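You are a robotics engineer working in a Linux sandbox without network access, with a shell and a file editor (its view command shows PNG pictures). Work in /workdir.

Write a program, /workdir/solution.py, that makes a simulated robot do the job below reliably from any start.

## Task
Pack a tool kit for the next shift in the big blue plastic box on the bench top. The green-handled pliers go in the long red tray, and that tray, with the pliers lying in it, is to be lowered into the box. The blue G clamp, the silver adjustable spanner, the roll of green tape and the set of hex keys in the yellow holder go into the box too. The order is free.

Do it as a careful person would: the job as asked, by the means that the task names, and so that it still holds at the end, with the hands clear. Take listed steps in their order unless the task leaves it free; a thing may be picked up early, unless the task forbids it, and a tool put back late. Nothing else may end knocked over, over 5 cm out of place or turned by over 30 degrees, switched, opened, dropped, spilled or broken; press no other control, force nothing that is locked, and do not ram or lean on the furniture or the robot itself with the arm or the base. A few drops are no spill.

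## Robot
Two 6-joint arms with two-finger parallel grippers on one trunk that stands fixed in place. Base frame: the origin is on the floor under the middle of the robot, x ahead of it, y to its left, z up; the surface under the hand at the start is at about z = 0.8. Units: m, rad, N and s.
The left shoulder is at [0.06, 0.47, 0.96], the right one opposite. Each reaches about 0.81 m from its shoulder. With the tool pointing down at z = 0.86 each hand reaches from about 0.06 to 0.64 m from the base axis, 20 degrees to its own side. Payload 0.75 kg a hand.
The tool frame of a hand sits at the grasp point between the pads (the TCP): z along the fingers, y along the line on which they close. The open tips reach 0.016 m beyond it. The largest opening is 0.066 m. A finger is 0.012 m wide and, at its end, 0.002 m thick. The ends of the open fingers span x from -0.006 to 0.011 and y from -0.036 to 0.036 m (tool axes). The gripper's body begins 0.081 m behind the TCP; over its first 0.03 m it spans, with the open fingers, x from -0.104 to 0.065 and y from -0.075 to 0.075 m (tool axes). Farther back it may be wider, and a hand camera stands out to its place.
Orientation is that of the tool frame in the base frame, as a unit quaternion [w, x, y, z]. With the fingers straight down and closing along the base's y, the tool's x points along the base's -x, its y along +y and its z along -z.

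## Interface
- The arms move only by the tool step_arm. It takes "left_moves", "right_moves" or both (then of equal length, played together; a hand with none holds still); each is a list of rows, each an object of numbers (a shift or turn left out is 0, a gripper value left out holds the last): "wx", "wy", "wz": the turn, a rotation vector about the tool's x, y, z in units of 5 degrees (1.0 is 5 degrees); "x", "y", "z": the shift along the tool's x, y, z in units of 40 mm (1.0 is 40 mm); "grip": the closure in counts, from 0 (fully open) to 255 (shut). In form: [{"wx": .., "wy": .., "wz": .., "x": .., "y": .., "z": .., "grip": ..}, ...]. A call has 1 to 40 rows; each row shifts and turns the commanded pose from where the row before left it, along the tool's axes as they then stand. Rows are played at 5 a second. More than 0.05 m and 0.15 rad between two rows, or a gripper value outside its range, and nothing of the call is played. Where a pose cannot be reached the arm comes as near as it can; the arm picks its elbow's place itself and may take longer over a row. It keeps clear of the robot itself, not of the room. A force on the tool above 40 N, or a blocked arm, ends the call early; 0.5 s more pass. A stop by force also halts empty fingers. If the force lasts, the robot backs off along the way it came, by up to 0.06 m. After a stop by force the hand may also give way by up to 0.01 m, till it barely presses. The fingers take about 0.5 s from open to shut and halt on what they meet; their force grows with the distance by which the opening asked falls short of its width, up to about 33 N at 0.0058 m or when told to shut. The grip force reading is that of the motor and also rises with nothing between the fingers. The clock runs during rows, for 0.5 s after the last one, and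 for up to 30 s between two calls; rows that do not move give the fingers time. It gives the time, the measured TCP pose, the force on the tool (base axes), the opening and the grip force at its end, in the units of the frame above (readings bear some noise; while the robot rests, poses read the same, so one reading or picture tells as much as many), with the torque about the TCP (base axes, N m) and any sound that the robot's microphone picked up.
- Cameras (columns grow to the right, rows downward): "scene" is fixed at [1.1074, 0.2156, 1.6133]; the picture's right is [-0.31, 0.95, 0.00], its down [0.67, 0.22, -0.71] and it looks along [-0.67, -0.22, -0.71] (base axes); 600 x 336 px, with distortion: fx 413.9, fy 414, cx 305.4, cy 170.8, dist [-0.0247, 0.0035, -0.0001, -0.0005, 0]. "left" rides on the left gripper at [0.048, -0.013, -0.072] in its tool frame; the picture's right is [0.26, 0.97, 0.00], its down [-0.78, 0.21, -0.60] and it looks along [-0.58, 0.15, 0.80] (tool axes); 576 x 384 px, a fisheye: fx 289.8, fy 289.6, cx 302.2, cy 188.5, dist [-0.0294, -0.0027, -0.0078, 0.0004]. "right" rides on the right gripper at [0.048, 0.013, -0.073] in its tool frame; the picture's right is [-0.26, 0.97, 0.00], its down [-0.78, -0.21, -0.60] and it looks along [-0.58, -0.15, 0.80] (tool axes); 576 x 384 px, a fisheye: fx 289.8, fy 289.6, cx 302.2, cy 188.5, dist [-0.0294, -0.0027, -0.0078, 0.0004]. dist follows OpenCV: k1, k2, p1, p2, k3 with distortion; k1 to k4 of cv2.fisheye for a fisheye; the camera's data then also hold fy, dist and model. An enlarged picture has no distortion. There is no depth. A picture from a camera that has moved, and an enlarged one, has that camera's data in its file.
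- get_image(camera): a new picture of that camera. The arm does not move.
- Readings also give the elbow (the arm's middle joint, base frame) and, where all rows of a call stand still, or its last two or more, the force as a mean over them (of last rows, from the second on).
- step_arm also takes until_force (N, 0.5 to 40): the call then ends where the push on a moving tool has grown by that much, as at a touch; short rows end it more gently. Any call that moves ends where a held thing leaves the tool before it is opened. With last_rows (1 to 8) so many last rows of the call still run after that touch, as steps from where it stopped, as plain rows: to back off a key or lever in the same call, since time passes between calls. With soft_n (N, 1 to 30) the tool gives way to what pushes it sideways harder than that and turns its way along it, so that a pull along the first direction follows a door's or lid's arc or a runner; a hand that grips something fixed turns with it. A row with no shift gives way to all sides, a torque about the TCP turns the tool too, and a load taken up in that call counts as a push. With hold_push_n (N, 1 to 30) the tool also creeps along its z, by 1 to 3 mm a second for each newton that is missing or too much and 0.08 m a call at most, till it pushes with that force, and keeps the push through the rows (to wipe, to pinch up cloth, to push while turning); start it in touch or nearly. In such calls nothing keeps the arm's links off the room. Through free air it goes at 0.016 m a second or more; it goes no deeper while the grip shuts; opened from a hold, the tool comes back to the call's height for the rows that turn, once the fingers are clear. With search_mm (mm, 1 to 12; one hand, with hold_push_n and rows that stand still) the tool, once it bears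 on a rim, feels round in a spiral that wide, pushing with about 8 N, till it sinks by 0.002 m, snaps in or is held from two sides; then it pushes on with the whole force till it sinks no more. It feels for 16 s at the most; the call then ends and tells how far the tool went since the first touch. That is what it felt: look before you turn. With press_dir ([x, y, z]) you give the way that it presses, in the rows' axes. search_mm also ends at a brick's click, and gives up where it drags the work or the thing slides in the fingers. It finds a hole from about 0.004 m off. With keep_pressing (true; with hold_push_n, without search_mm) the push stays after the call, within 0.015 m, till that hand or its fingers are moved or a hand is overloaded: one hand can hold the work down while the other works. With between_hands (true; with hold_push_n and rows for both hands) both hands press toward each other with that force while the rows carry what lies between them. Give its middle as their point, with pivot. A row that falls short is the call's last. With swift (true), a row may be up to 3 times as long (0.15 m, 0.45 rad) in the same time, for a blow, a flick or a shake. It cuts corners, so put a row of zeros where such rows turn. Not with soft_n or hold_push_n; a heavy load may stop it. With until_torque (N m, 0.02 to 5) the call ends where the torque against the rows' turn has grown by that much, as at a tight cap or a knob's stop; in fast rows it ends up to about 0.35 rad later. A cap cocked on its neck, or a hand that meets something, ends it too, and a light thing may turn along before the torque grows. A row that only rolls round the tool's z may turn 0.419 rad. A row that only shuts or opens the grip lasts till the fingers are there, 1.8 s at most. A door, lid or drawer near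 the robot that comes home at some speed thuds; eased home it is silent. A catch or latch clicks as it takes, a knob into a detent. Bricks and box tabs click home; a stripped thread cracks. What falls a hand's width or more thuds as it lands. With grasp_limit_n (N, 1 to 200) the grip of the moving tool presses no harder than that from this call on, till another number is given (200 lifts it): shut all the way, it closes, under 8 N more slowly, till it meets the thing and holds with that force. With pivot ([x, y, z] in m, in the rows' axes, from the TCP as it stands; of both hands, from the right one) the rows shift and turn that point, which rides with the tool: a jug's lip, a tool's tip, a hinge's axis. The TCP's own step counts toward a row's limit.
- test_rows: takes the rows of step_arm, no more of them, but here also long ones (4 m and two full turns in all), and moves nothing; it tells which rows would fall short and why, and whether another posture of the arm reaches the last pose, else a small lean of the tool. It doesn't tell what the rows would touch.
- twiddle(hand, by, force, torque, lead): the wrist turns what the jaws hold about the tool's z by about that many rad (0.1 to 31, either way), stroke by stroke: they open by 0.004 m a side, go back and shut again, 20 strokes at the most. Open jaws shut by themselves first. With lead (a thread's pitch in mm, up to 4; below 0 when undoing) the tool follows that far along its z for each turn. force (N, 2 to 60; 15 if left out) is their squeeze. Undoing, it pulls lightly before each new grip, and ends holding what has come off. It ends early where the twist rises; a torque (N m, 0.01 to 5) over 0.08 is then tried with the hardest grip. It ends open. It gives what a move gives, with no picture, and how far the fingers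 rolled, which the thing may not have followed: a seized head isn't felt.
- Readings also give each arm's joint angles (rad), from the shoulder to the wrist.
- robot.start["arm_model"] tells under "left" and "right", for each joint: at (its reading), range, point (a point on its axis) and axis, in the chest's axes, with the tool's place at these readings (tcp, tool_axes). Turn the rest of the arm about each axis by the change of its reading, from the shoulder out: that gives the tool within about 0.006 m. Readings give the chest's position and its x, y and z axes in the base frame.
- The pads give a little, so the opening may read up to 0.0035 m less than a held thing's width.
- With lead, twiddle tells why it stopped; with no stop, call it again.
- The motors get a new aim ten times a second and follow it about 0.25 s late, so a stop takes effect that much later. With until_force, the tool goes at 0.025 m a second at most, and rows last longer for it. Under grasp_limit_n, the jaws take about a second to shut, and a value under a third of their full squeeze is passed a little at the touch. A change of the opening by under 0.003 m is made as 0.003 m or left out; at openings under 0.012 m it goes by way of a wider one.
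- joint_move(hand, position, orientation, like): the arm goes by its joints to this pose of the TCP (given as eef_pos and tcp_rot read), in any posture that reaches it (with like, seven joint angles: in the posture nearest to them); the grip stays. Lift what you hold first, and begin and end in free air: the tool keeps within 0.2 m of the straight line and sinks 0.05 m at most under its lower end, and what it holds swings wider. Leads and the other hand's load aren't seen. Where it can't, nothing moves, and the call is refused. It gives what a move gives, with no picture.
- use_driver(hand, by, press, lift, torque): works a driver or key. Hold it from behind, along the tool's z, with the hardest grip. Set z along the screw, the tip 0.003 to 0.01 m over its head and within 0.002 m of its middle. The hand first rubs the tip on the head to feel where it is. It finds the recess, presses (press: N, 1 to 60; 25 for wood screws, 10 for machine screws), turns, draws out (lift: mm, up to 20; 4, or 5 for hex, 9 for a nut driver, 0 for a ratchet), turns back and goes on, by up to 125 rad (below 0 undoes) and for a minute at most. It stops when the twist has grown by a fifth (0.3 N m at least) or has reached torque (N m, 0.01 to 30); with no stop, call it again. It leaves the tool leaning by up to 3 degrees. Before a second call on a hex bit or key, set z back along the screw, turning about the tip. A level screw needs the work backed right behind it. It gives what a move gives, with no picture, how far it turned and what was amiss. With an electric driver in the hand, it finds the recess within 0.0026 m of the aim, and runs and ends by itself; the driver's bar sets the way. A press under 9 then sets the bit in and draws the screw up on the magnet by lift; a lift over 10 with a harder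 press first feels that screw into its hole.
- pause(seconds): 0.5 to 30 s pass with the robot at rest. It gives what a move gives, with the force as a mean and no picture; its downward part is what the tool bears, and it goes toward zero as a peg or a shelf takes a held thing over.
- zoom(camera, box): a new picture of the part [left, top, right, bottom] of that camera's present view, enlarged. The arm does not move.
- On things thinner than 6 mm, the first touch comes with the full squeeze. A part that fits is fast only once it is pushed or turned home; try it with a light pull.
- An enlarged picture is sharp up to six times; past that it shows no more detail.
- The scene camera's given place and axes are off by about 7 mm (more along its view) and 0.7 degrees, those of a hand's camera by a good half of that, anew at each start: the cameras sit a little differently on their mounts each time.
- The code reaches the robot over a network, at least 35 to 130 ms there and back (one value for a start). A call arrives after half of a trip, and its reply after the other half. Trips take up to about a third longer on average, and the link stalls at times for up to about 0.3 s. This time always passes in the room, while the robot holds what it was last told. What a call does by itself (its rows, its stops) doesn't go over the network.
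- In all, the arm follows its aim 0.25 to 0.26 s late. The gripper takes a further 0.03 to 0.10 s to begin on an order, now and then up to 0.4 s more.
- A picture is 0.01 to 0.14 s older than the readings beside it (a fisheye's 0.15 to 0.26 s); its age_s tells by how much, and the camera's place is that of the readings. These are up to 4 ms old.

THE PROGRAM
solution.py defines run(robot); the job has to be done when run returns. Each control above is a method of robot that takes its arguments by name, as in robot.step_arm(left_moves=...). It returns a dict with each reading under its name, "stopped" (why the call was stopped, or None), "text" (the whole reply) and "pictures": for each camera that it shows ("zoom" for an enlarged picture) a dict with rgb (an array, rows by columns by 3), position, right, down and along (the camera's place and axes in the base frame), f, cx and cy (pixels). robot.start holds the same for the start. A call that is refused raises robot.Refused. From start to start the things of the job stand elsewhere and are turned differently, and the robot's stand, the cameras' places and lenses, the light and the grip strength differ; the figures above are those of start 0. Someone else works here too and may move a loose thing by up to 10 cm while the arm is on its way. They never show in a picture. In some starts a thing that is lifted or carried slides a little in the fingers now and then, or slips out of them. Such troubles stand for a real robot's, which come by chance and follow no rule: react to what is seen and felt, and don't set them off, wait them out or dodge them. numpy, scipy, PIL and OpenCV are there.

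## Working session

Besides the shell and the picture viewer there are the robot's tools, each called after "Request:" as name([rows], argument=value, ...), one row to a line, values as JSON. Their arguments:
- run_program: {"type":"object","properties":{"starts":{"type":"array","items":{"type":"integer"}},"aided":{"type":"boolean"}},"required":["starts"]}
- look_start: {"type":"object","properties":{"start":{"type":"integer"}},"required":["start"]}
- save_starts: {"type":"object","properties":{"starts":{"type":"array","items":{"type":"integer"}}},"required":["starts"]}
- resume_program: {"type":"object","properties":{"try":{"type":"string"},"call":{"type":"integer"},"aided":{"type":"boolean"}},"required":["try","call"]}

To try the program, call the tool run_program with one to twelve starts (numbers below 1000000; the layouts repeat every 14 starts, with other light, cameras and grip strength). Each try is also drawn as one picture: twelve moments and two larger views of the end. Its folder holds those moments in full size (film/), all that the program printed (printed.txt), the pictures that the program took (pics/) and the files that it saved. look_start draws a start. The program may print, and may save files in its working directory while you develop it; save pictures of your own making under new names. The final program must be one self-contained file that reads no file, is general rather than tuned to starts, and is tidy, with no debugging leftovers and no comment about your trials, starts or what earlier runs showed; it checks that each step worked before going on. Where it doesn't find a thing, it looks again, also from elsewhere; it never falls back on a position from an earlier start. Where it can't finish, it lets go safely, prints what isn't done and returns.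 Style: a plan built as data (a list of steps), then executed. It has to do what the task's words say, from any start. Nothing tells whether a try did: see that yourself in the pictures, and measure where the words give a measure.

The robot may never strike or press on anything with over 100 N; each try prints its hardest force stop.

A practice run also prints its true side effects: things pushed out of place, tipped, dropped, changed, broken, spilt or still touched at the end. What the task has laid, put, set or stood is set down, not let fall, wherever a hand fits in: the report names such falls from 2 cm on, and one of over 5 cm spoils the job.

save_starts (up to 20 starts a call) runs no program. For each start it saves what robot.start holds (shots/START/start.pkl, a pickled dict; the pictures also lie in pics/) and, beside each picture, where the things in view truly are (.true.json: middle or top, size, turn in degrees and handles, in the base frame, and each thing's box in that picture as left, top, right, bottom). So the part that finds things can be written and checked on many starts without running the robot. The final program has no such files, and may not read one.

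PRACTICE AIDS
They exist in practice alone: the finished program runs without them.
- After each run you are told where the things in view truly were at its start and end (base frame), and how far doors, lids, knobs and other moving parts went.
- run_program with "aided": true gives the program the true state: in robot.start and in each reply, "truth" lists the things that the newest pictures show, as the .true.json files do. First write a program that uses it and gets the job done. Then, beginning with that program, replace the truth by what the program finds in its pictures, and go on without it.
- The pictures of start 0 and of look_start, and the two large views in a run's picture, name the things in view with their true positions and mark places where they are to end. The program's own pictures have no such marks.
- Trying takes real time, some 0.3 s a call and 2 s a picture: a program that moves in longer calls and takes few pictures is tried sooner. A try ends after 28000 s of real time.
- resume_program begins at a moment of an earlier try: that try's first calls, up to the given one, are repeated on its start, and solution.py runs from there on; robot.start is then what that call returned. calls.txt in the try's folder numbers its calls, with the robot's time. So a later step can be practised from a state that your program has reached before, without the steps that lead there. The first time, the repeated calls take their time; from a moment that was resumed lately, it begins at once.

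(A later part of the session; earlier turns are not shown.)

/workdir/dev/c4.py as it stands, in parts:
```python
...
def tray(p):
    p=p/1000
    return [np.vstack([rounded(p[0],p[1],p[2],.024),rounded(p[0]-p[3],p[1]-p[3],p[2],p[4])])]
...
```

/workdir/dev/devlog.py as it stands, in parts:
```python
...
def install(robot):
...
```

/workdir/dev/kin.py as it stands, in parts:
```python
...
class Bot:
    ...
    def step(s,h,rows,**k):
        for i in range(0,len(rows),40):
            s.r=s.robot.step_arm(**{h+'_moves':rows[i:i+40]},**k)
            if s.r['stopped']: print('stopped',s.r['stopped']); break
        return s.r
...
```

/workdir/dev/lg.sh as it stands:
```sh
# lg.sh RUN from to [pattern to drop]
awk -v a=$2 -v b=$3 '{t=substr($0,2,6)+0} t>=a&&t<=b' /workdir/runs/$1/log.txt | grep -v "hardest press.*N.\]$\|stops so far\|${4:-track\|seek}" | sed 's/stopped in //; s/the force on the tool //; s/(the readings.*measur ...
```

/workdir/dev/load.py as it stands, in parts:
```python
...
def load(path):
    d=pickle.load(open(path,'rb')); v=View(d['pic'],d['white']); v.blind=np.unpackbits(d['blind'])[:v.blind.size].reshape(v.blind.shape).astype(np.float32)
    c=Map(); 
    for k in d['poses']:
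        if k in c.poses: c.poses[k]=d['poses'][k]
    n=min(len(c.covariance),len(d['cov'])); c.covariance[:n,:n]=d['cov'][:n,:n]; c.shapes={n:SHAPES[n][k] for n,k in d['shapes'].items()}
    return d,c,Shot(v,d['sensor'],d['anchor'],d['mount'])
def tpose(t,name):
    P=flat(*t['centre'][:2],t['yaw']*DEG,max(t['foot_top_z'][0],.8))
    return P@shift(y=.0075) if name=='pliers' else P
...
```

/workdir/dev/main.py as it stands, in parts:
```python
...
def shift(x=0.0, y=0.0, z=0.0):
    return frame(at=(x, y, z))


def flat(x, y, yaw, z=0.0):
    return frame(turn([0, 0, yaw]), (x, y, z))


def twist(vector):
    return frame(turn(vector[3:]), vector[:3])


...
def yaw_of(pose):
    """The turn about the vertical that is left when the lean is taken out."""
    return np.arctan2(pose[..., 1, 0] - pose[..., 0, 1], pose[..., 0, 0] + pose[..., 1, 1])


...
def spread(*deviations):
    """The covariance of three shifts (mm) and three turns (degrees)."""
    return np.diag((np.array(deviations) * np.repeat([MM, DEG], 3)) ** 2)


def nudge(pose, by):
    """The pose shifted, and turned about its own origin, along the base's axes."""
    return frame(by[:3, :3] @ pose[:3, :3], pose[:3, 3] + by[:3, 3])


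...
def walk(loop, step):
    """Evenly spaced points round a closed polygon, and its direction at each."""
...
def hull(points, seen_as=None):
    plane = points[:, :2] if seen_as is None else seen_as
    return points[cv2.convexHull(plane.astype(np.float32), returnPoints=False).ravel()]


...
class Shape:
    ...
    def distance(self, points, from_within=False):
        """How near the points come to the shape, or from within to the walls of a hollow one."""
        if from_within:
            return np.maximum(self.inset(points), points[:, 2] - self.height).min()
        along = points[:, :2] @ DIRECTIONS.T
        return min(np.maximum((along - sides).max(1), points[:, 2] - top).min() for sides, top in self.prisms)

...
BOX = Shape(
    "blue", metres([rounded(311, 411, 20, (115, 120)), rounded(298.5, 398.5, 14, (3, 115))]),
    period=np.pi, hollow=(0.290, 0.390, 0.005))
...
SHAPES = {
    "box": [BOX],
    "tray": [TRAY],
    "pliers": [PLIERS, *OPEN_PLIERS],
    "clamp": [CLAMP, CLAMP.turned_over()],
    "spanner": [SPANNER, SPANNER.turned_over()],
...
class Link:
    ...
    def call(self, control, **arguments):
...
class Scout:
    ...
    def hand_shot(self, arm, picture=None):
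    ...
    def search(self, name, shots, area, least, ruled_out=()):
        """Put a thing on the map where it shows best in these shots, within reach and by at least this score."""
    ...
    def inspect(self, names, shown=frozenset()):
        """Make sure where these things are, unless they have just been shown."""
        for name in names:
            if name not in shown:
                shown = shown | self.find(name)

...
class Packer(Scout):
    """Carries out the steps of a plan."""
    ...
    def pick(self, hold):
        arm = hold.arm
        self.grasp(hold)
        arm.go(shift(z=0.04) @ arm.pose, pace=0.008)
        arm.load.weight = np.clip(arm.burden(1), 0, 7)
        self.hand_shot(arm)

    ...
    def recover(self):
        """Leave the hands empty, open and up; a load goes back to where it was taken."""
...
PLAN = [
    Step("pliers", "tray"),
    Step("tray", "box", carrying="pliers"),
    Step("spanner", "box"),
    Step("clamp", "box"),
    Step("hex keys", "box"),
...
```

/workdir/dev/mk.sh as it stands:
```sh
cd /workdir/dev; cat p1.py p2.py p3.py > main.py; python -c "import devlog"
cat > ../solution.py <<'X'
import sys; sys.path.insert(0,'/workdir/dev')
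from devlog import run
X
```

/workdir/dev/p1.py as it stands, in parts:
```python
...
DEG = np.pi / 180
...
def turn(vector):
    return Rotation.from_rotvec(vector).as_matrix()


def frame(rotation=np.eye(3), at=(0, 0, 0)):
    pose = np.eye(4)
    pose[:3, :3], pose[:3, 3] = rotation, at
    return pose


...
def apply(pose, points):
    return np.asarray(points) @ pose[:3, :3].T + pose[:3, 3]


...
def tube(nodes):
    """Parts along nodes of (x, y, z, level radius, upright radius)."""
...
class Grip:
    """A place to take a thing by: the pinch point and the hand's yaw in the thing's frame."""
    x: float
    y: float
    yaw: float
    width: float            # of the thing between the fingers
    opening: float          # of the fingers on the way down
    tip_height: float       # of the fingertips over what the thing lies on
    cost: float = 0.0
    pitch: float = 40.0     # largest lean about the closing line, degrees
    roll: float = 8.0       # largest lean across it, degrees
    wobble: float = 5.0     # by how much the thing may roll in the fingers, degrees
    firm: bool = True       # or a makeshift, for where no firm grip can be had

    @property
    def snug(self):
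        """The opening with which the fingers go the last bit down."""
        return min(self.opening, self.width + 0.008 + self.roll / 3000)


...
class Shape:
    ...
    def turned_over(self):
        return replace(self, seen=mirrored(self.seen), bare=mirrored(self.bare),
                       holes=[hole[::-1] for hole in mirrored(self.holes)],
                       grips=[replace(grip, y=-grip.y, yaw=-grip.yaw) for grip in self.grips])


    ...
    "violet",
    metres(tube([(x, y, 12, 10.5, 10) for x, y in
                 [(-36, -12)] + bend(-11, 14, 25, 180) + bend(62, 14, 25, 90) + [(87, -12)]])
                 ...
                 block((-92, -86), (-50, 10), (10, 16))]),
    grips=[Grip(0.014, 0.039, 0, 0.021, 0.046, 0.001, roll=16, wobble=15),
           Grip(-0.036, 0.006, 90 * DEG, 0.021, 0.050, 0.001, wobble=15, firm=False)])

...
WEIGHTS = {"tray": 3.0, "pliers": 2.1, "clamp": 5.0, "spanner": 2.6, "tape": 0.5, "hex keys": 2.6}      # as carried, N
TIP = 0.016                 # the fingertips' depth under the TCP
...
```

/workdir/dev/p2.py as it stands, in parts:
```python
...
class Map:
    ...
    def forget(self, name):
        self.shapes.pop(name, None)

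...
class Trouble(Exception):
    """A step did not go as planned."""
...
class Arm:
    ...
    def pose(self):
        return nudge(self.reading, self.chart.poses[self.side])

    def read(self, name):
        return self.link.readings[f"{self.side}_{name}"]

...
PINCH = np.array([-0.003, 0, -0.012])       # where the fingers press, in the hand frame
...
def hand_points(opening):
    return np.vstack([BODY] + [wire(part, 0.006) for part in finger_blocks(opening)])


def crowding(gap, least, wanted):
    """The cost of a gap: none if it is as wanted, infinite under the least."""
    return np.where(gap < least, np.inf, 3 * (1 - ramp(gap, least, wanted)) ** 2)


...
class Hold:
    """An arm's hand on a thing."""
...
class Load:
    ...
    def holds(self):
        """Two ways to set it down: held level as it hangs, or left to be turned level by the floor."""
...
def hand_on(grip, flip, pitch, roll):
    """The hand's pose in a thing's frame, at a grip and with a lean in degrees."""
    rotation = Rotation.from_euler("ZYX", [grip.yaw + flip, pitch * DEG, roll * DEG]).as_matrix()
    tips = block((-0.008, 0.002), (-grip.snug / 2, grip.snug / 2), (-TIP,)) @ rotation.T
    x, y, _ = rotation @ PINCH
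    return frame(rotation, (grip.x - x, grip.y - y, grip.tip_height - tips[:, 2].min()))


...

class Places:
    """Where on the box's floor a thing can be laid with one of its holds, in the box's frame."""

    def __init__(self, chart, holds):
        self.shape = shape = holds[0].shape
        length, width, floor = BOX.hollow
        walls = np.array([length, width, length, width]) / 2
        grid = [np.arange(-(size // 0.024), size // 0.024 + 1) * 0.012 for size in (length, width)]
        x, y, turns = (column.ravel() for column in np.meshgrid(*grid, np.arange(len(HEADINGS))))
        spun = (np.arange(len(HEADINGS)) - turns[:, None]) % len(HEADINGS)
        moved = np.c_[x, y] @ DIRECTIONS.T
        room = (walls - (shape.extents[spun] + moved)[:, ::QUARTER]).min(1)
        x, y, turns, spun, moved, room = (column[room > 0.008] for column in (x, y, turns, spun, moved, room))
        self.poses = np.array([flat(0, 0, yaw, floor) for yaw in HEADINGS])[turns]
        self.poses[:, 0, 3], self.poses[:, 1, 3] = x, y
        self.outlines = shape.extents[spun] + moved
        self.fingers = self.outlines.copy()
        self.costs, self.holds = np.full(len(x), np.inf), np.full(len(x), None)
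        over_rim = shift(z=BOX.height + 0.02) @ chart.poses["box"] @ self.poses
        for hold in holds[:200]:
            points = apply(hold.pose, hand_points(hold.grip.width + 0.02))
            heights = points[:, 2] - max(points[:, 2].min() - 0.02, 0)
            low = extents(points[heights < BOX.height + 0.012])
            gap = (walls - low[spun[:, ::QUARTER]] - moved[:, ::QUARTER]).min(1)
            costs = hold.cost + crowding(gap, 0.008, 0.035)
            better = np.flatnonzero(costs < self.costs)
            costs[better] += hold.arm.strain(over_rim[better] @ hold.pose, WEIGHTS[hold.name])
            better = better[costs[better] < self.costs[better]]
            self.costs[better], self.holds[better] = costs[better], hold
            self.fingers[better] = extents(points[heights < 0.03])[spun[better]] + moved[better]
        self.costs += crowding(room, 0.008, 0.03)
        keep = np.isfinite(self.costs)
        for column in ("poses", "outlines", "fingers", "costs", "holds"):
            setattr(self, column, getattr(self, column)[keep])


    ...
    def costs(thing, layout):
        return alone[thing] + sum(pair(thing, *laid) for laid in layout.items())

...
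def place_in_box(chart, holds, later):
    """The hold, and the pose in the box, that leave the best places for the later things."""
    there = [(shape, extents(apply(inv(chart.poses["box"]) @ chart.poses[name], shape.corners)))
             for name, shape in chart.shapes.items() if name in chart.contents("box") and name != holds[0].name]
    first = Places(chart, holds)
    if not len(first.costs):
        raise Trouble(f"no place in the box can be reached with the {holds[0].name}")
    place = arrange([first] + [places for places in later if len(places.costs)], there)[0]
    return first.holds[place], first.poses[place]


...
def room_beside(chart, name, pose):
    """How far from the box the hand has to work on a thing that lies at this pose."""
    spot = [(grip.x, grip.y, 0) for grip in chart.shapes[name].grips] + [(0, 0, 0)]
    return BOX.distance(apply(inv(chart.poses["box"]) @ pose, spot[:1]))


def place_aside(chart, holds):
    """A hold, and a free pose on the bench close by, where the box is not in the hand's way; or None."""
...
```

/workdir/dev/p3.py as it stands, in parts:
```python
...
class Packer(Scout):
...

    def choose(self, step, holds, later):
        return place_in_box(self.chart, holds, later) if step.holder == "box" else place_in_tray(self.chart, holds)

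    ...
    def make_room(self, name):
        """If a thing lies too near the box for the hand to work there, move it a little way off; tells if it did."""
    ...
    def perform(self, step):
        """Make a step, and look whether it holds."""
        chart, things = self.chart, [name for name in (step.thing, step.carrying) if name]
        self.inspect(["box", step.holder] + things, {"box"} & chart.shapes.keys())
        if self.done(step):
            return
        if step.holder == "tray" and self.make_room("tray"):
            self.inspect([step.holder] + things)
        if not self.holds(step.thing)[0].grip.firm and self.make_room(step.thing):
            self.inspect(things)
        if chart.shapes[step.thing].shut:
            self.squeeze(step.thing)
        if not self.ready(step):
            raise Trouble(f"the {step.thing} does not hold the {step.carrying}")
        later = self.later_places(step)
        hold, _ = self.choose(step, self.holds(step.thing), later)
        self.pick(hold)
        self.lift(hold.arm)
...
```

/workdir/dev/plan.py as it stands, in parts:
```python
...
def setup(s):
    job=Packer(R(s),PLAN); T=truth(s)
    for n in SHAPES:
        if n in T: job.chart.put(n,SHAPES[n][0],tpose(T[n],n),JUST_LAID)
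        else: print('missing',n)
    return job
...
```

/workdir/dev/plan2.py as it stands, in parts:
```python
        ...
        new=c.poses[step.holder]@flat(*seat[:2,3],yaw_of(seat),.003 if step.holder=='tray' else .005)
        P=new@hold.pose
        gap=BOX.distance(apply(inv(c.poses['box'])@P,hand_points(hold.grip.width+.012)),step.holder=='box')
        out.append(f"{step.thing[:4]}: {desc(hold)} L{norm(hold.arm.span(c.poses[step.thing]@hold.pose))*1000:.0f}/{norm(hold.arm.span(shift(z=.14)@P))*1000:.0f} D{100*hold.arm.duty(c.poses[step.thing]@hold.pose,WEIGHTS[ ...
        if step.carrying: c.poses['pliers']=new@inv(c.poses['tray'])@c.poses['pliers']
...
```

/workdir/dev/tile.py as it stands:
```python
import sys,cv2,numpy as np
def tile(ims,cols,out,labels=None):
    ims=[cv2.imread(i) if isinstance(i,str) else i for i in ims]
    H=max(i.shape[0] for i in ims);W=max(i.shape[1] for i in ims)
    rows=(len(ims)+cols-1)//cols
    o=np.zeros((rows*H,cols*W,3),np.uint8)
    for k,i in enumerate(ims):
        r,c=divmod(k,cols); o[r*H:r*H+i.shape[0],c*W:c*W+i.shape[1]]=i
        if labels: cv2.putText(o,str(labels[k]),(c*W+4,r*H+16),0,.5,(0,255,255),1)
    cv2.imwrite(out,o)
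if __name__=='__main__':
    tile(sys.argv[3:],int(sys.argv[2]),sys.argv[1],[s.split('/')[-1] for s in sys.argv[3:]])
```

```bash
cd /workdir/dev && cat > w8.py <<'E'
import re,glob,sys
rows=[]
for f in sorted(glob.glob('../runs/0*/log.txt')):
    if int(f.split('/')[2][:3])<int(sys.argv[1]): continue
    cur=None
    for l in open(f):
        t=float(l[1:7]) if l[0]=='[' else 0
        m=re.search(r'PICK (.*?) (left|right) cost (\S+) hand \((\S+) (\S+) (\S+) \| (\S+) (\S+) yaw (\S+)\)',l)
        if m:
            cur=dict(run=f.split('/')[2],name=m.group(1),y=float(m.group(5)),roll=float(m.group(7)),pitch=float(m.group(8)),yaw=float(m.group(9)),held=[],w=[],end='',gf=None) if m.group(1)==sys.argv[2] else None
            if cur: rows.append(cur)
            continue
        if not cur: continue
        m=re.search(r'FLOOR dz (\S+)',l)
        if m: cur['dz']=m.group(1)
        m=re.search(r'-> .*\| (\S+) (\S+) yaw.* miss \[(.*?)\]',l)
        if m and cur['gf'] is None: cur['miss']=m.group(3).split()[2]
        m=re.search(r'w (\S+) grip 255 gf (\S+)',l)
        if m: cur['gf']=float(m.group(2)); cur['w'].append(float(m.group(1))); cur['t']=t; continue
        if cur['gf'] is None: continue
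        m=re.search(r' w (\S+) ->',l)
        if m: cur['w'].append(float(m.group(1)))
        m=re.search(r'held (\S+) .* world \(.*\| (\S+) (\S+) yaw',l)
        if m: cur['held'].append((m.group(2),m.group(3)))
        if 'TROUBLE' in l: cur['end']=l.split('TROUBLE')[1].strip()[:22]+' +%.0fs'%(t-cur['t']); cur=None
        elif ' grip ' in l: cur=None
for r in sorted([r for r in rows if r['gf']],key=lambda r:r['gf']):
    if len(sys.argv)>3 and r['y']<20: continue
    print(r['run'][:3]+r['run'][9:],'gf',r['gf'],'p',r['pitch'],'r',r['roll']*(1 if abs(r['yaw'])<90 else -1),'dz',r['miss'],'w',r['w'][0],r['w'][1:2],min(r['w']),r['held'][:1],r['end'])
E
python w8.py 15 clamp spine
```

```text
0208 gf 21.6 p 32.0 r 0.0 dz -0.8 w 21.8 [20.8] 20.8 [('9.7', '-4.2')] 
02729 gf 21.8 p -32.0 r 0.0 dz 0.4 w 21.6 [20.7] 20.7 [('28.3', '0.7')] the clamp slipped out  +6s
02729 gf 22.1 p -32.0 r 0.0 dz -0.7 w 21.6 [20.7] 20.7 [('20.0', '0.1')] 
02729 gf 22.2 p -32.0 r 0.0 dz -0.8 w 21.6 [18.6] 18.6 [('36.4', '1.9')] the clamp slipped out  +6s
02013 gf 27.7 p -38.1 r -6.8 dz -0.3 w 21.4 [20.4] 20.4 [('0.8', '1.6')] the right arm was stop +5s
02013 gf 27.7 p -38.1 r -6.8 dz 0.9 w 21.6 [20.6] 20.6 [('-2.0', '1.9')] the right arm was stop +6s
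02013 gf 27.8 p -38.1 r -6.8 dz -1. w 21.4 [20.6] 20.6 [('-2.5', '1.5')] the right arm was stop +6s
02013 gf 27.9 p -38.0 r 0.0 dz -1.1 w 21.6 [21.6] 21.6 [('-2.2', '2.1')] the right arm was stop +5s
02013 gf 28.2 p -38.1 r -6.8 dz -0.6 w 21.4 [20.6] 20.6 [('-1.8', '2.1')] the right arm was stop +6s
0157 gf 29.7 p -10.3 r -23.7 dz 1.1 w 20.7 [] 20.7 [] the clamp slipped out  +2s
0177 gf 29.9 p -18.0 r -0.0 dz -0.5 w 21.5 [21.5] 21.5 [('-5.7', '-1.4')] 
0207 gf 30.0 p -18.0 r -0.0 dz 0.4 w 21.5 [21.5] 21.5 [('-4.6', '-2.2')] 
0157 gf 30.4 p -18.0 r -0.0 dz 0. w 21.5 [21.5] 21.5 [('-4.9', '-0.9')] 
02012 gf 31.1 p -32.0 r 0.0 dz 0. w 21.6 [21.6] 21.6 [('-3.7', '-0.7')] 
02732 gf 32.2 p -32.1 r 7.1 dz 1.4 w 21.2 [21.2] 21.2 [('-3.4', '-0.7')] 
0173 gf 32.5 p 10.0 r -0.0 dz -0.5 w 21.3 [21.3] 21.3 [('0.2', '-3.9')] 
02727 gf 32.5 p -25.1 r 7.5 dz -0.5 w 21.2 [21.2] 21.2 [('41.0', '-2.2')] 
02117 gf 32.6 p 32.1 r 7.1 dz 0.2 w 21.3 [21.3] 21.3 [('5.0', '-2.8')] 
02733 gf 32.7 p -38.1 r -6.8 dz -0.5 w 21.6 [20.5] 20.5 [('10.2', '0.2')] 
02732 gf 32.9 p -32.1 r 7.1 dz -1. w 21.2 [21.2] 21.2 [('-5.7', '-1.3')] the clamp slipped out  +5s
02731 gf 33.0 p -18.0 r -0.0 dz -0.3 w 21.3 [21.3] 21.3 [('-5.6', '0.1')] 
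02736 gf 33.0 p -38.1 r 6.8 dz -0.4 w 21.2 [21.2] 21.2 [('-0.0', '1.3')] 
0152 gf 33.1 p -32.4 r 14.3 dz 0.4 w 20.6 [20.6] 20.6 [('-5.8', '-1.3')] 
02738 gf 33.1 p -25.0 r 0.0 dz -0.8 w 21.4 [21.4] 21.4 [('-3.8', '0.8')] 
0200 gf 33.2 p -25.0 r 0.0 dz 0. w 21.5 [21.5] 21.5 [('-2.2', '-0.1')] 
02739 gf 33.2 p -25.1 r -7.5 dz -0.1 w 21.4 [20.5] 20.5 [('8.4', '-0.4')] 
02123 gf 33.3 p 0.0 r -0.0 dz -0.6 w 21.5 [21.5] 21.5 [('-2.9', '-2.7')] 
0172 gf 33.9 p -10.0 r 0.0 dz -0.7 w 21.4 [21.4] 20.6 [('-5.6', '-1.7')] 
```

```bash
cd /workdir/dev && cat > resume.py <<'E'
"""Rebuild a Packer at a moment of an earlier try (hands empty)."""
import pickle,glob,numpy as np
import main as M, devlog
from main import *
def rebuild(robot,run,view,start,made=()):
    class R:
        Refused=robot.Refused
        def __getattr__(s,k): return getattr(robot,k)
    r=R(); r.start=pickle.load(open(f'/workdir/shots/{start}/start.pkl','rb'))
    devlog.install(robot)
    job=Packer(r,PLAN); job.link.call('pause',seconds=.5)
    for f in sorted(glob.glob(f'/workdir/runs/{run}/shots/*.pkl')):
        if int(f[-7:-4])>view: break
        d=pickle.load(open(f,'rb'))
        for a in job.arms:
            if a.side==d['sensor']: a.mount=d['mount']; job.whites[a.side]=d['white']
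    job.chart.poses=d['poses']; job.chart.covariance=d['cov']; job.chart.shapes={n:SHAPES[n][k] for n,k in d['shapes'].items()}
    job.made={s for s in PLAN if s.thing in made}
    return job
E
sh lg.sh 027_start29 440 456 "zzz" | cut -c1-140; grep -h -o "grip 255 gf [0-9.]*" ../runs/0{19,20,21,27}_*/log.txt -m1 | awk '{printf "%s ",$4}'
```

```text
[ 440.0]    #298 r2 F [-2 -1  4] w 26.9 grip 151 gf 0.0
[ 442.2]    #299 r8 F [  0  -1 -10] w 26.9 -> (419.2 -268.0 864.3 | -1.3 -25.1 yaw 68.9) miss [ 0.6 -0.7  0.7] 0.4 L359 b12.9/-0.7
[ 443.3]   v58 right track box 1.00/0.23 ok (440.7 71.4 801.2 | 0.1 0.4 yaw -0.6) err [-1.3  4.4  1.2] yaw 0.4
[ 443.3]   v58 right track clamp 1.00/0.86 ok (450.3 -287.2 799.7 | -3.6 -0.7 yaw -21.8) err [-0.7  3.8 -0.3] yaw -0.8
[ 446.3]    #302 r10 F [ 1  0 -9] w 26.9 -> (419.8 -268.9 978.0 | -2.8 -22.7 yaw 69.3) miss [-1.2  1.1  1.1] 0.2 L402 b12.6/-1.0
[ 447.6]    #303 r2 F [ 7  2 -3] w 65.8 grip 0 gf 0.0
[ 447.6] FIND clamp cpu 78
[ 450.2]    #304 r10 F [-12  -6  -4] w 65.8 -> (396.0 -312.6 993.0 | 0.0 0.0 yaw 25.1) miss [-1.   0.9 -1.3] 0.4 L437 b0.1/-13.2
[ 451.4]   v59 right track box 1.00/0.23 ok (440.7 71.6 801.3 | 0.2 0.4 yaw -0.5) err [-1.3  4.6  1.3] yaw 0.5
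[ 451.4]   v59 right track clamp 0.98/1.00 ok (449.6 -287.2 799.7 | -3.8 -0.3 yaw -21.3) err [-1.4  3.8 -0.3] yaw -0.3
[ 451.4]   v59 right track tape 1.00/1.00 ok (702.8 -155.4 799.8 | -0.0 0.0 yaw 2.7) err [ 0.8  5.6 -0.2] yaw 0.0
[ 451.4] CHOSE clamp 31 (72.0 -84.0 5.0 | 0.0 0.0 yaw 75.0) L 564
[ 451.4] PICK clamp right cost 2.63 hand (10.2 39.0 18.8 | 0.0 -32.0 yaw 0.0) armerr [1.1 0.1 3.2] [0.8 4.7 0.7]
[ 453.9]    #307 r2 F [-8 -2 -3] w 45.8 grip 77 gf 0.0
33.1 32.5 33.1 32.9 23.0 28.9 33.3 33.3 31.0 27.7 32.7 30.3 20.8 28.8 28.0 27.0 32.8 33.3 30.4 25.3 32.5 32.1 31.4 22.0 32.1 32.6 33.3 33.0 32.9 32.9 
```

```bash
cd /workdir/dev && cat > ../solution.py <<'E'
import sys; sys.path.insert(0,'/workdir/dev')
from resume import *
def run(robot):
    job=rebuild(robot,'027_start29',59,29); arm=job.arms[1]; c=job.chart
    for p,r in [(0,0),(-18,0),(-32,0),(-32,8),(-32,-8),(-38,8),(-25,0),(-25,16),(-32,0)]:
        try:
            job.inspect(['clamp']); P=c.poses['clamp']; c.put('clamp',c.shapes['clamp'],flat(*P[:2,3],yaw_of(P),BENCH),spread(3,3,.5,.1,.1,2))
            g=c.shapes['clamp'].grips[0]
            job.pick(Hold(arm,'clamp',c.shapes['clamp'],g,hand_on(g,0,p,r),0))
            sag=lambda: round(np.degrees(np.arcsin((arm.pose@inv(arm.load.pose))[2,1])))
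            out=[sag(),arm.read('width')]
            arm.go(shift(z=.06)@arm.pose,.015); job.hand_shot(arm); out+=[sag(),arm.read('width')]
            print(p,r,out); job.put(arm,arm.load.origin)
        except Trouble as e:
            print(p,r,e); job.recover()
E
grep -c . ../runs/027_start29/calls.txt; sed -n 304,307p ../runs/027_start29/calls.txt
```

```text
546
304 450.2 s step_arm
305 451.4 s pause
306 451.5 s get_image
307 453.9 s step_arm
```

Request:
resume_program(try="027_start29", call=306, aided=true)

```text
start 29: the program ran to its end; ended at 862 s after 306 calls; force stops 0; side effects: none; picture: runs/028_start29/film.png
truly, at the start (base frame, m): pliers middle [0.316, 0.437, 0.808], turned 178.0 degrees; pin tray middle [0.404, 0.348, 0.812], turned -8.0 degrees; parts tote middle [0.442, 0.067, 0.86], turned -1.0 degrees; g clamp middle [0.447, -0.216, 0.813], turned -6.0 degrees; adjustable spanner middle [0.461, -0.373, 0.808], turned 157.0 degrees; insulating tape middle [0.702, -0.161, 0.809], turned 83.0 degrees; hex key set middle [0.675, 0.278, 0.814], turned 3.0 degrees
truly, at the end (base frame, m): pliers middle [0.422, 0.172, 0.816], turned 12.0 degrees; pin tray middle [0.431, 0.182, 0.816], turned -168.0 degrees; parts tote middle [0.442, 0.067, 0.86], turned -1.0 degrees; g clamp middle [0.459, -0.272, 0.813], turned -32.0 degrees; adjustable spanner middle [0.36, -0.001, 0.812], turned -61.0 degrees; insulating tape middle [0.702, -0.161, 0.809], turned 83.0 degrees; hex key set middle [0.675, 0.278, 0.814], turned 3.0 degrees
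0 0 [20, 0.0207, 20, 0.0207]
-18 0 [15, 0.0207, 16, 0.0207]
-32 0 the clamp slipped out of the fingers
-32 8 [-3, 0.0214, -3, 0.0214]
-32 -8 there is no room for the hand at the clamp
-38 8 [-4, 0.0214, -3, 0.0214]
-25 0 there is no room for the hand at the clamp
-25 16 [-3, 0.0207, -2, 0.0207]
-32 0 there is no room for the hand at the clamp
```

```bash
cd /workdir/dev && python - <<'E'
def sub(f,a,b,n=1):
    s=open(f).read(); assert s.count(a)==n,(f,a,s.count(a)); open(f,'w').write(s.replace(a,b))
sub('p1.py','''    roll: float = 8.0       # largest lean across it, degrees
''','''    roll: float = 8.0       # largest lean across it, degrees
    lean: float = 0.0       # the lean across it that holds best, from which the roll is counted, degrees
''')
sub('p1.py','self.width + 0.008 + self.roll / 3000)','self.width + 0.008 + (self.roll + abs(self.lean)) / 3000)')
sub('p1.py','replace(grip, y=-grip.y, yaw=-grip.yaw)','replace(grip, y=-grip.y, yaw=-grip.yaw, lean=-grip.lean)')
sub('p1.py','tube([(x, y, 12, 10.5, 10) for x, y in','tube([(x, y, 11.7 - 0.048 * y, 10.5, 9.8) for x, y in')
sub('p1.py','''Grip(0.014, 0.039, 0, 0.021, 0.046, 0.001, roll=16, wobble=15),
''','''Grip(0.014, 0.039, 0, 0.021, 0.046, 0.001, roll=0, lean=8, wobble=15),
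           Grip(0.014, 0.039, 0, 0.021, 0.046, 0.001, 8.0, roll=0, wobble=15),
''')
sub('p2.py','''    rotation = Rotation.from_euler("ZYX", [grip.yaw + flip, pitch * DEG, roll * DEG]).as_matrix()
''','''    angles = grip.yaw + flip, pitch * DEG, (roll + grip.lean * np.cos(flip)) * DEG
    rotation = Rotation.from_euler("ZYX", angles).as_matrix()
''')
sub('p2.py','''class Places:
''','''def tips(hold):
    """The poses in which a held thing may be set down, level or tipped across the grip, each with its cost."""
    pinch = frame(turn([0, 0, hold.grip.yaw]), apply(hold.pose, PINCH))
    for angle in (0, 7, -7, 14, -14):
        tip = pinch @ frame(turn([angle * DEG, 0, 0])) @ inv(pinch)
        rise = -apply(tip, hold.shape.corners)[:, 2].min() if angle else 0
        yield abs(angle) / 3 + abs(rise) / 0.003, shift(z=rise) @ tip


class Places:
''')
sub('p2.py','''        self.costs, self.holds = np.full(len(x), np.inf), np.full(len(x), None)
''','''        self.costs, self.ways = np.full(len(x), np.inf), np.full(len(x), None)
''')
sub('p2.py','''        for hold in holds[:200]:
            points = apply(hold.pose, hand_points(hold.grip.width + 0.02))
''','''        ways = [(hold.cost + cost, hold, tip) for hold in holds[:200] for cost, tip in tips(hold)]
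        for cost, hold, tip in sorted(ways, key=lambda way: way[0])[:250]:
            points = apply(tip @ hold.pose, hand_points(hold.grip.width + 0.02))
''')
sub('p2.py','''            costs = hold.cost + crowding(gap, 0.008, 0.035)
''','''            costs = cost + crowding(gap, 0.008, 0.035)
''')
sub('p2.py','over_rim[better] @ hold.pose, WEIGHTS','over_rim[better] @ tip @ hold.pose, WEIGHTS')
sub('p2.py','''            self.costs[better], self.holds[better] = costs[better], hold
''','''            self.costs[better], self.holds[better], self.tips[better] = costs[better], hold, tip
''')
sub('p2.py','''        self.costs, self.ways = np.full(len(x), np.inf), np.full(len(x), None)
''','''        self.costs, self.holds, self.tips = np.full(len(x), np.inf), np.full(len(x), None), self.poses.copy()
''')
sub('p2.py','("poses", "outlines", "fingers", "costs", "holds")','("poses", "outlines", "fingers", "costs", "holds", "tips")')
sub('p2.py','return first.holds[place], first.poses[place]','return first.holds[place], first.poses[place] @ first.tips[place]')
sub('plan2.py','''        P=new@hold.pose
''','''        P=c.poses[step.holder]@seat@hold.pose
''')
sub('plan2.py',''' b{gap*1000:.0f}")''',''' b{gap*1000:.0f}"+(f' TIP{np.degrees(np.arccos(min(1,seat[2,2]))):.0f}' if seat[2,2]<.999 and step.holder=='box' else ''))''')
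E
sh mk.sh; cat > pl.sh <<'E'
(python plan2.py 0 1 2 3 4 5 6 > /tmp/a.txt 2>&1 & python plan2.py 7 8 9 10 11 12 13 > /tmp/b.txt 2>&1; wait); cat /tmp/a.txt /tmp/b.txt | sed 's/plie:[^|]*| //; s/ASIDE tray[^|]*| //; s/ g([^)]*)//g; s/ c[0-9.]* / /g'; python -c "
import cv2,numpy as np
cv2.imwrite('t.png',np.vstack([cv2.imread('t0.png'),cv2.imread('t7.png')]))"
E
sh pl.sh
```

```text
0 tray: l p-25 r-8 L424/543 D76/90 b19 | span: r p38 r0 L531/573 D82/96 b45 | clam: r p-18 r8 L342/525 D68/95 b20 | hex : l p-18 r0 L504/562 D86/91 b26 | tape: r p-32 r0 L508/544 D79/81 b26 True 25s
1 tray: l p0 r0 L423/557 D71/88 b32 | span: r p-25 r0 L344/556 D60/89 b12 | ASIDE clamp r p-25 r-0 [ -0. -60.] -30 | clam: r p-32 r8 L409/578 D80/108 b20 TIP7 | hex : l p-25 r-16 L572/495 D100/81 b54 | tape: r p-38 r8 L578/521 D90/77 b8 TIP7 True 16s
2 tray: l p32 r-8 L517/567 D82/94 b17 | span: r p38 r0 L469/562 D72/93 b10 | clam: r p0 r-8 L456/555 D86/97 b10 | hex : l p-32 r8 L542/571 D94/96 b12 | tape: r p-32 r0 L461/548 D72/81 b41 True 21s
3 tray: l p32 r0 L483/557 D76/93 b17 | span: r p38 r0 L560/542 D87/90 b10 | clam: r p-18 r-8 L405/519 D77/94 b22 | hex : l p-32 r8 L516/560 D91/94 b24 | tape: r p-32 r0 L560/553 D87/82 b30 True 20s
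4 tray: l p25 r-8 L468/557 D75/91 b17 | span: r p38 r0 L477/587 D73/98 b9 | ASIDE clamp r p-25 r-0 [  0. -72.] -15 | clam: r p-32 r8 L332/566 D66/106 b8 | hex : l p-32 r-8 L545/547 D95/90 b44 | tape: r p-38 r8 L569/542 D89/80 b10 TIP7 True 14s
5 tray: l p25 r-8 L462/541 D74/88 b17 | span: r p-18 r0 L271/551 D47/89 b26 | ASIDE clamp r p25 r0 [ -0. -60.] 0 | clam: r p-18 r8 L297/579 D59/106 b8 | hex : l p-32 r0 L434/556 D77/93 b34 | tape: r p-32 r0 L523/549 D82/81 b24 True 20s
6 tray: l p-32 r0 L307/557 D57/94 b17 | span: r p38 r0 L527/574 D81/98 b40 TIP14 | clam: r p-18 r8 L356/536 D70/97 b8 | hex : l p-32 r8 L551/556 D96/90 b20 | tape: r p-32 r-0 L525/568 D81/84 b20 True 17s
7 tray: l p-32 r0 L252/564 D47/95 b15 TIP7 | span: r p-32 r0 L418/560 D74/94 b10 | clam: r p-18 r-8 L286/531 D56/97 b10 | hex : l p-32 r8 L441/529 D78/82 b29 | tape: r p-32 r0 L535/553 D84/81 b26 True 20s
8 tray: l p32 r-8 L318/552 D56/92 b17 | span: r p-25 r0 L392/569 D69/94 b10 TIP14 | clam: r p-10 r-8 L484/527 D90/94 b22 | hex : l p-32 r0 L501/559 D88/92 b30 | tape: r p-38 r0 L571/559 D89/84 b30 True 21s
9 tray: l p-18 r0 L307/436 D55/68 b31 | span: r p-18 r0 L217/550 D38/88 b34 | clam: r p0 r-8 L353/529 D64/91 b11 | hex : l p-18 r0 L414/525 D71/83 b22 | tape: r p-25 r8 L567/549 D88/80 b25 True 20s
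10 tray: l p10 r-8 L409/564 D67/90 b17 | span: r p-32 r0 L269/572 D48/94 b11 | ASIDE clamp r p18 r0 [ -0. -60.] 0 | clam: r p-18 r8 L371/576 D73/105 b8 | hex : l p-32 r-16 L520/556 D92/93 b41 | tape: r p-32 r0 L562/565 D88/83 b18 True 16s
11 tray: l p-32 r-8 L292/551 D54/94 b17 | span: r p-18 r0 L307/545 D54/88 b42 | ASIDE clamp r p10 r0 [  0. -60.] 0 | clam: r p-18 r8 L291/532 D58/97 b20 | hex : l p-38 r8 L553/560 D97/95 b22 | tape: r p-32 r0 L558/447 D87/65 b25 True 18s
12 tray: l p32 r-8 L514/562 D83/93 b17 | span: r p38 r0 L489/567 D75/95 b40 | clam: r p-10 r8 L367/524 D71/93 b20 | hex : l p-10 r-8 L568/555 D96/87 b24 | tape: r p-32 r0 L536/548 D83/80 b10 True 20s
13 tray: l p-18 r8 L324/540 D58/86 b19 | span: r p-18 r0 L278/559 D49/90 b32 | clam: r p25 r-8 L533/561 D92/104 b14 | hex : l p-38 r0 L525/537 D94/90 b32 | tape: r p-44 r0 L575/586 D90/87 b21 True 13s
```

View /workdir/dev/t.png

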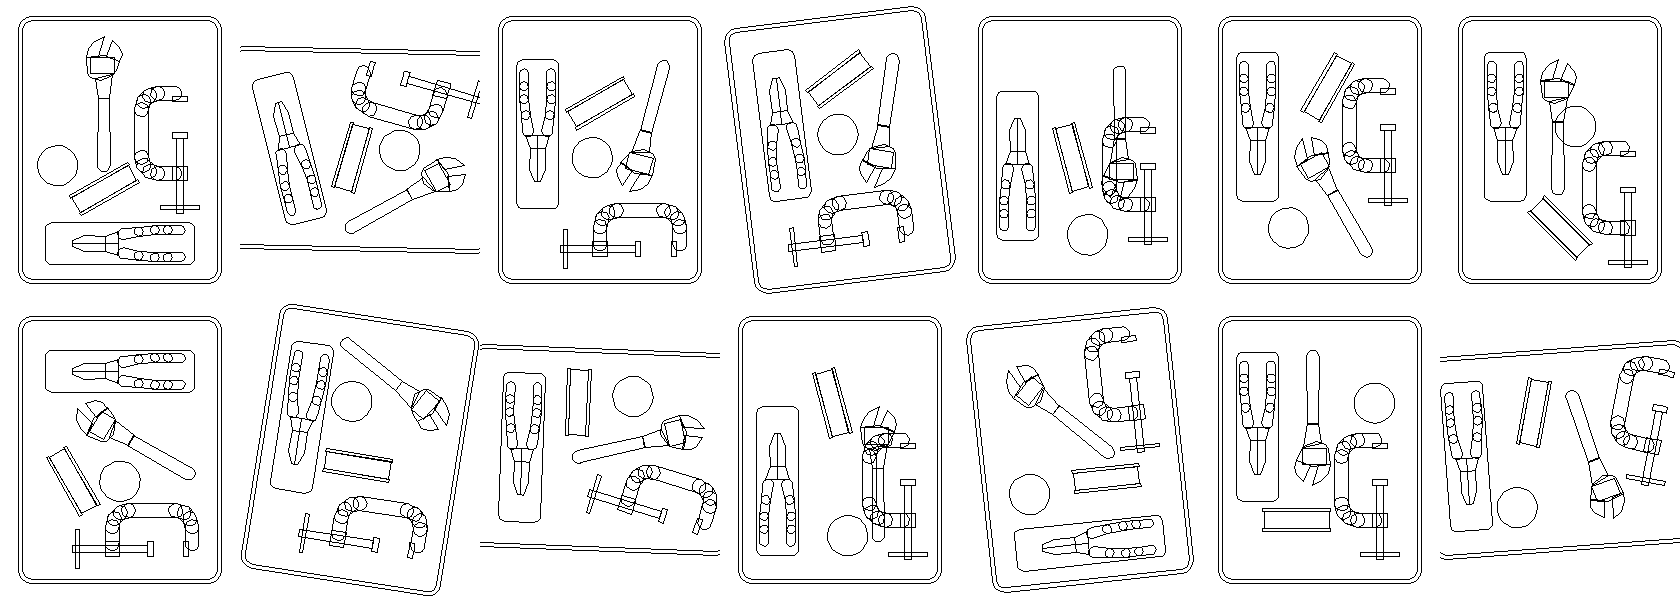

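```bash
cd /workdir/dev && cat > w9.py <<'E'
import pickle,glob,sys,re
from main import *
from load import tpose
for d in sorted(glob.glob('../runs/0*_start*')):
    if int(d.split('/')[2][:3])<10 or not glob.glob(d+'/shots/*'): continue
    log=open(d+'/log.txt').read()
    if 'no longer where' not in log: continue
    prev={}; held=set()
    for f in sorted(glob.glob(d+'/shots/*.pkl')):
        s=pickle.load(open(f,'rb'))
        for v in s['loads'].values(): held.add(v[0])
        for n,t in s['truth'].items():
            if n in prev and n not in held and n in SHAPES and not (n=='pliers' and 'tray' in held):
                dd=np.array(t['centre'])-prev[n]['centre']
                if norm(dd)>.015:
                    B=tpose(s['truth']['box'],'box')
                    gap=lambda t:BOX.distance(apply(inv(B)@tpose(t,n),SHAPES[n][0].corners))*1000
                    print(d[8:],n,np.round(dd[:2]*1000),'%.0f'%(1000*norm(dd)),'turn %.0f'%(t['yaw']-prev[n]['yaw']),'to',np.round(t['centre'][:2],2),'gap %.0f -> %.0f'%(gap(prev[n]),gap(t)))
            prev[n]=t
E
python w9.py
```

```text
012_start2 pliers [ 42. -13.] 44 turn 47 to [0.39 0.44] gap 241 -> 195
012_start7 hex keys [ 82. -29.] 87 turn 1 to [0.68 0.34] gap 114 -> 107
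013_start2 tray [-3.  0.] 33 turn -1 to [0.45 0.31] gap 114 -> 115
013_start2 tray [-53.  16.] 139 turn -29 to [0.4  0.33] gap 115 -> 103
013_start2 tray [ -2. -32.] 32 turn 34 to [0.4 0.3] gap 103 -> 91
013_start2 tray [23. 58.] 62 turn -68 to [0.42 0.36] gap 91 -> 91
013_start2 tray [-142.   36.] 166 turn 55 to [0.28 0.39] gap 91 -> 201
013_start2 tray [235.  92.] 265 turn 3 to [0.51 0.48] gap 201 -> 294
013_start2 tray [ 10. -30.] 32 turn 35 to [0.52 0.45] gap 294 -> 209
013_start2 tray [-10.  55.] 58 turn -68 to [0.51 0.51] gap 209 -> 269
013_start2 tray [-239. -121.] 281 turn 31 to [0.27 0.39] gap 269 -> 198
013_start2 tray [  42. -254.] 271 turn -50 to [0.31 0.14] gap 201 -> 23
013_start2 tray [159.  40.] 164 turn 15 to [0.47 0.18] gap 23 -> 27
013_start2 tray [-18. -24.] 30 turn -3 to [0.46 0.15] gap 27 -> 29
013_start2 tray [-67. 181.] 193 turn 17 to [0.39 0.33] gap 29 -> 108
013_start2 tray [ -4. -29.] 29 turn 34 to [0.38 0.3 ] gap 108 -> 92
013_start2 tray [24. 58.] 63 turn -69 to [0.41 0.36] gap 92 -> 96
013_start2 tray [-129.   34.] 153 turn 56 to [0.28 0.4 ] gap 96 -> 207
013_start2 tray [ 15. -31.] 232 turn 5 to [0.29 0.37] gap 207 -> 186
013_start7 tray [-2.  1.] 35 turn 1 to [0.37 0.33] gap 88 -> 90
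013_start7 tray [-55.  25.] 138 turn -22 to [0.32 0.36] gap 90 -> 78
013_start7 tray [ -2. -34.] 34 turn 34 to [0.32 0.32] gap 78 -> 72
013_start7 tray [27. 63.] 69 turn -69 to [0.34 0.38] gap 72 -> 68
013_start7 tray [-64.  20.] 102 turn 59 to [0.28 0.4 ] gap 68 -> 168
013_start7 tray [-80.  77.] 196 turn 24 to [0.2  0.48] gap 168 -> 243
013_start7 tray [  4. -18.] 20 turn 11 to [0.2  0.46] gap 242 -> 205
013_start7 tray [  8. -14.] 37 turn 9 to [0.24 0.45] gap 178 -> 148
013_start7 spanner [17.  8.] 19 turn 12 to [ 0.56 -0.34] gap 201 -> 206
014_start0 spanner [64. -1.] 64 turn 2 to [ 0.53 -0.45] gap 219 -> 217
014_start7 clamp [ 13. -67.] 68 turn -6 to [ 0.33 -0.29] gap 38 -> 112
015_start2 tape [161. -31.] 164 turn 326 to [ 0.78 -0.41] gap 196 -> 249
015_start7 clamp [ 35. -93.] 99 turn -4 to [ 0.35 -0.32] gap 38 -> 136
015_start7 clamp [-13.  15.] 20 turn 8 to [ 0.34 -0.3 ] gap 136 -> 111
017_start3 clamp [-57.  -7.] 57 turn -1 to [ 0.42 -0.26] gap 61 -> 60
017_start3 spanner [ 119. -515.] 958 turn -47 to [ 0.6 -1. ] gap 274 -> 768
019_start6 tray [-7. 76.] 76 turn -1 to [0.42 0.31] gap 29 -> 103
020_start11 spanner [-51.  45.] 68 turn 9 to [ 0.37 -0.43] gap 194 -> 133
020_start2 spanner [40. 42.] 58 turn 8 to [ 0.44 -0.4 ] gap 235 -> 205
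021_start24 tray [57. 37.] 68 turn 359 to [0.49 0.33] gap 53 -> 92
027_start31 clamp [-32. -60.] 68 turn -8 to [ 0.44 -0.31] gap 61 -> 107
027_start38 spanner [32. 40.] 51 turn 6 to [ 0.41 -0.35] gap 221 -> 189
027_start39 spanner [57. 53.] 78 turn 6 to [ 0.48 -0.42] gap 194 -> 140
```

```bash
cd /workdir/dev && cat > mc.py <<'E'
from plan import *
import collections
rng=np.random.default_rng(int(sys.argv[1])); N=int(sys.argv[2]); MOVE=len(sys.argv)>3
bad=collections.Counter(); tot=collections.Counter()
for s in range(int(sys.argv[1])%2,14,2):
    job=setup(s); c=job.chart; base=dict(c.poses); shapes=dict(c.shapes)
    for k in range(N):
        for n in ['tray','spanner','clamp','hex keys','tape']:
            c.poses=dict(base); c.shapes=dict(shapes)
            for other in ['pliers','tray','spanner','clamp','hex keys','tape']:
                if other==n: break
                c.forget(other)
            for side in SIDES: c.poses[side]=twist(np.r_[rng.normal(0,.004,3),rng.normal(0,2.5*DEG,3)])
            note=''
            if MOVE:
                while True:
                    a=rng.uniform(0,7); r=rng.uniform(.04,.1); P=nudge(base[n],flat(r*np.cos(a),r*np.sin(a),rng.uniform(-.5,.5)))
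                    rim=apply(P,walk(hull(c.shapes[n].corners)*[1,1,0],.008)[0])
                    if rim[:,0].min()>.25 and all(c.shapes[o].distance(apply(inv(c.poses[o]),rim))>(.015 if o=='box' else .01) for o in c.shapes if o!=n): break
                c.poses[n]=P; note='at %s gap %.0f'%(P[:2,3].round(2),1000*BOX.distance(apply(inv(c.poses['box']),rim)))
            tot[n]+=1
            try:
                hs=job.holds(n)
                if not hs[0].grip.firm and 0<room_beside(c,n,c.poses[n])<ROOM:
                    r=place_aside(c,hs)
                    if r: c.poses[n]=r[1]; hs=job.holds(n)
                if not hs[0].grip.firm: print(s,n,'makeshift',note)
                P=Places(c,hs)
                if not len(P.costs): raise Trouble('no place')
                if P.costs.min()>25: print(s,n,'cost %.0f'%P.costs.min(),note)
            except Trouble as e:
                bad[n]+=1; print(s,n,e,note)
print(bad,tot)
E
(python mc.py 0 8 > /tmp/a.txt 2>&1 & python mc.py 1 8 > /tmp/b.txt 2>&1; wait); cat /tmp/a.txt /tmp/b.txt | sort | uniq -c
```

```text
      2 Counter() Counter({'tray': 56, 'spanner': 56, 'clamp': 56, 'hex keys': 56, 'tape': 56})
```

```bash
cd /workdir/dev && (python mc.py 0 10 m > /tmp/a.txt 2>&1 & python mc.py 1 10 m > /tmp/b.txt 2>&1; wait); cat /tmp/a.txt /tmp/b.txt | sort -k2,2 -k1,1n | sed 's/the .* cannot be reached/UNREACH/' | awk '{printf "%s; ", $0} END {print ""}'
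```

```text
Counter({'tape': 18, 'hex keys': 4}) Counter({'tray': 70, 'spanner': 70, 'clamp': 70, 'hex keys': 70, 'tape': 70}); Counter({'tape': 8, 'hex keys': 2, 'clamp': 1}) Counter({'tray': 70, 'spanner': 70, 'clamp': 70, 'hex keys': 70, 'tape': 70}); 1 clamp cost 32 at [ 0.51 -0.21] gap 20; 4 clamp cost 29 at [ 0.43 -0.2 ] gap 48; 4 clamp no place at [ 0.4  -0.21] gap 53; 1 hex keys cost 43 at [0.73 0.25] gap 72; 1 hex keys UNREACH at [0.77 0.25] gap 115; 4 hex keys cost 37 at [0.72 0.27] gap 30; 5 hex keys cost 29 at [0.55 0.23] gap 26; 10 hex keys cost 29 at [0.6  0.26] gap 29; 10 hex keys UNREACH at [0.71 0.24] gap 17; 11 hex keys cost 37 at [0.7  0.17] gap 102; 11 hex keys UNREACH at [0.66 0.05] gap 35; 11 hex keys UNREACH at [0.69 0.07] gap 73; 12 hex keys UNREACH at [0.73 0.28] gap 120; 13 hex keys UNREACH at [0.82 0.34] gap 192; 1 tape UNREACH at [ 0.67 -0.09] gap 45; 1 tape UNREACH at [ 0.71 -0.1 ] gap 80; 1 tape UNREACH at [ 0.74 -0.08] gap 115; 1 tape UNREACH at [ 0.74 -0.13] gap 111; 1 tape UNREACH at [ 0.74 -0.14] gap 118; 1 tape UNREACH at [ 0.77 -0.11] gap 146; 1 tape UNREACH at [ 0.78 -0.17] gap 161; 4 tape UNREACH at [ 0.76 -0.21] gap 96; 4 tape UNREACH at [ 0.8  -0.26] gap 157; 4 tape UNREACH at [ 0.81 -0.24] gap 148; 4 tape UNREACH at [ 0.81 -0.32] gap 214; 8 tape UNREACH at [ 0.81 -0.45] gap 289; 8 tape UNREACH at [ 0.83 -0.36] gap 235; 9 tape UNREACH at [ 0.58 -0.01] gap 34; 9 tape UNREACH at [ 0.71 -0.08] gap 168; 9 tape UNREACH at [ 0.71 -0.12] gap 172; 10 tape UNREACH at [ 0.73 -0.15] gap 34; 10 tape UNREACH at [ 0.74 -0.14] gap 33; 11 tape UNREACH at [ 0.77 -0.31] gap 134; 11 tape UNREACH at [ 0.8  -0.33] gap 168; 13 tape UNREACH at [ 0.74 -0.18] gap 64; 13 tape UNREACH at [ 0.75 -0.13] gap 76; 13 tape UNREACH at [ 0.75 -0.13] gap 79; 13 tape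 UNREACH at [ 0.75 -0.2 ] gap 83; 13 tape UNREACH at [ 0.76 -0.2 ] gap 90; 13 tape UNREACH at [ 0.79 -0.22] gap 120; 
```

```bash
cd /workdir/dev && python - <<'E'
def sub(f,a,b,n=1):
    s=open(f).read(); assert s.count(a)==n,(f,a,s.count(a)); open(f,'w').write(s.replace(a,b))
sub('p3.py','''        if not self.holds(step.thing)[0].grip.firm and self.make_room(step.thing):
''','''        if step.holder == "box" and self.hampered(step.thing) and self.make_room(step.thing):
''')
sub('p3.py','''    def choose(self, step''','''    def hampered(self, name):
        """Whether a thing, as it lies, offers no firm hold by which it can be laid in the box."""
        holds = self.holds(name)
        return not holds[0].grip.firm or not len(Places(self.chart, holds).costs)

    def choose(self, step''')
E
sh mk.sh
```

```text
(no output)
```

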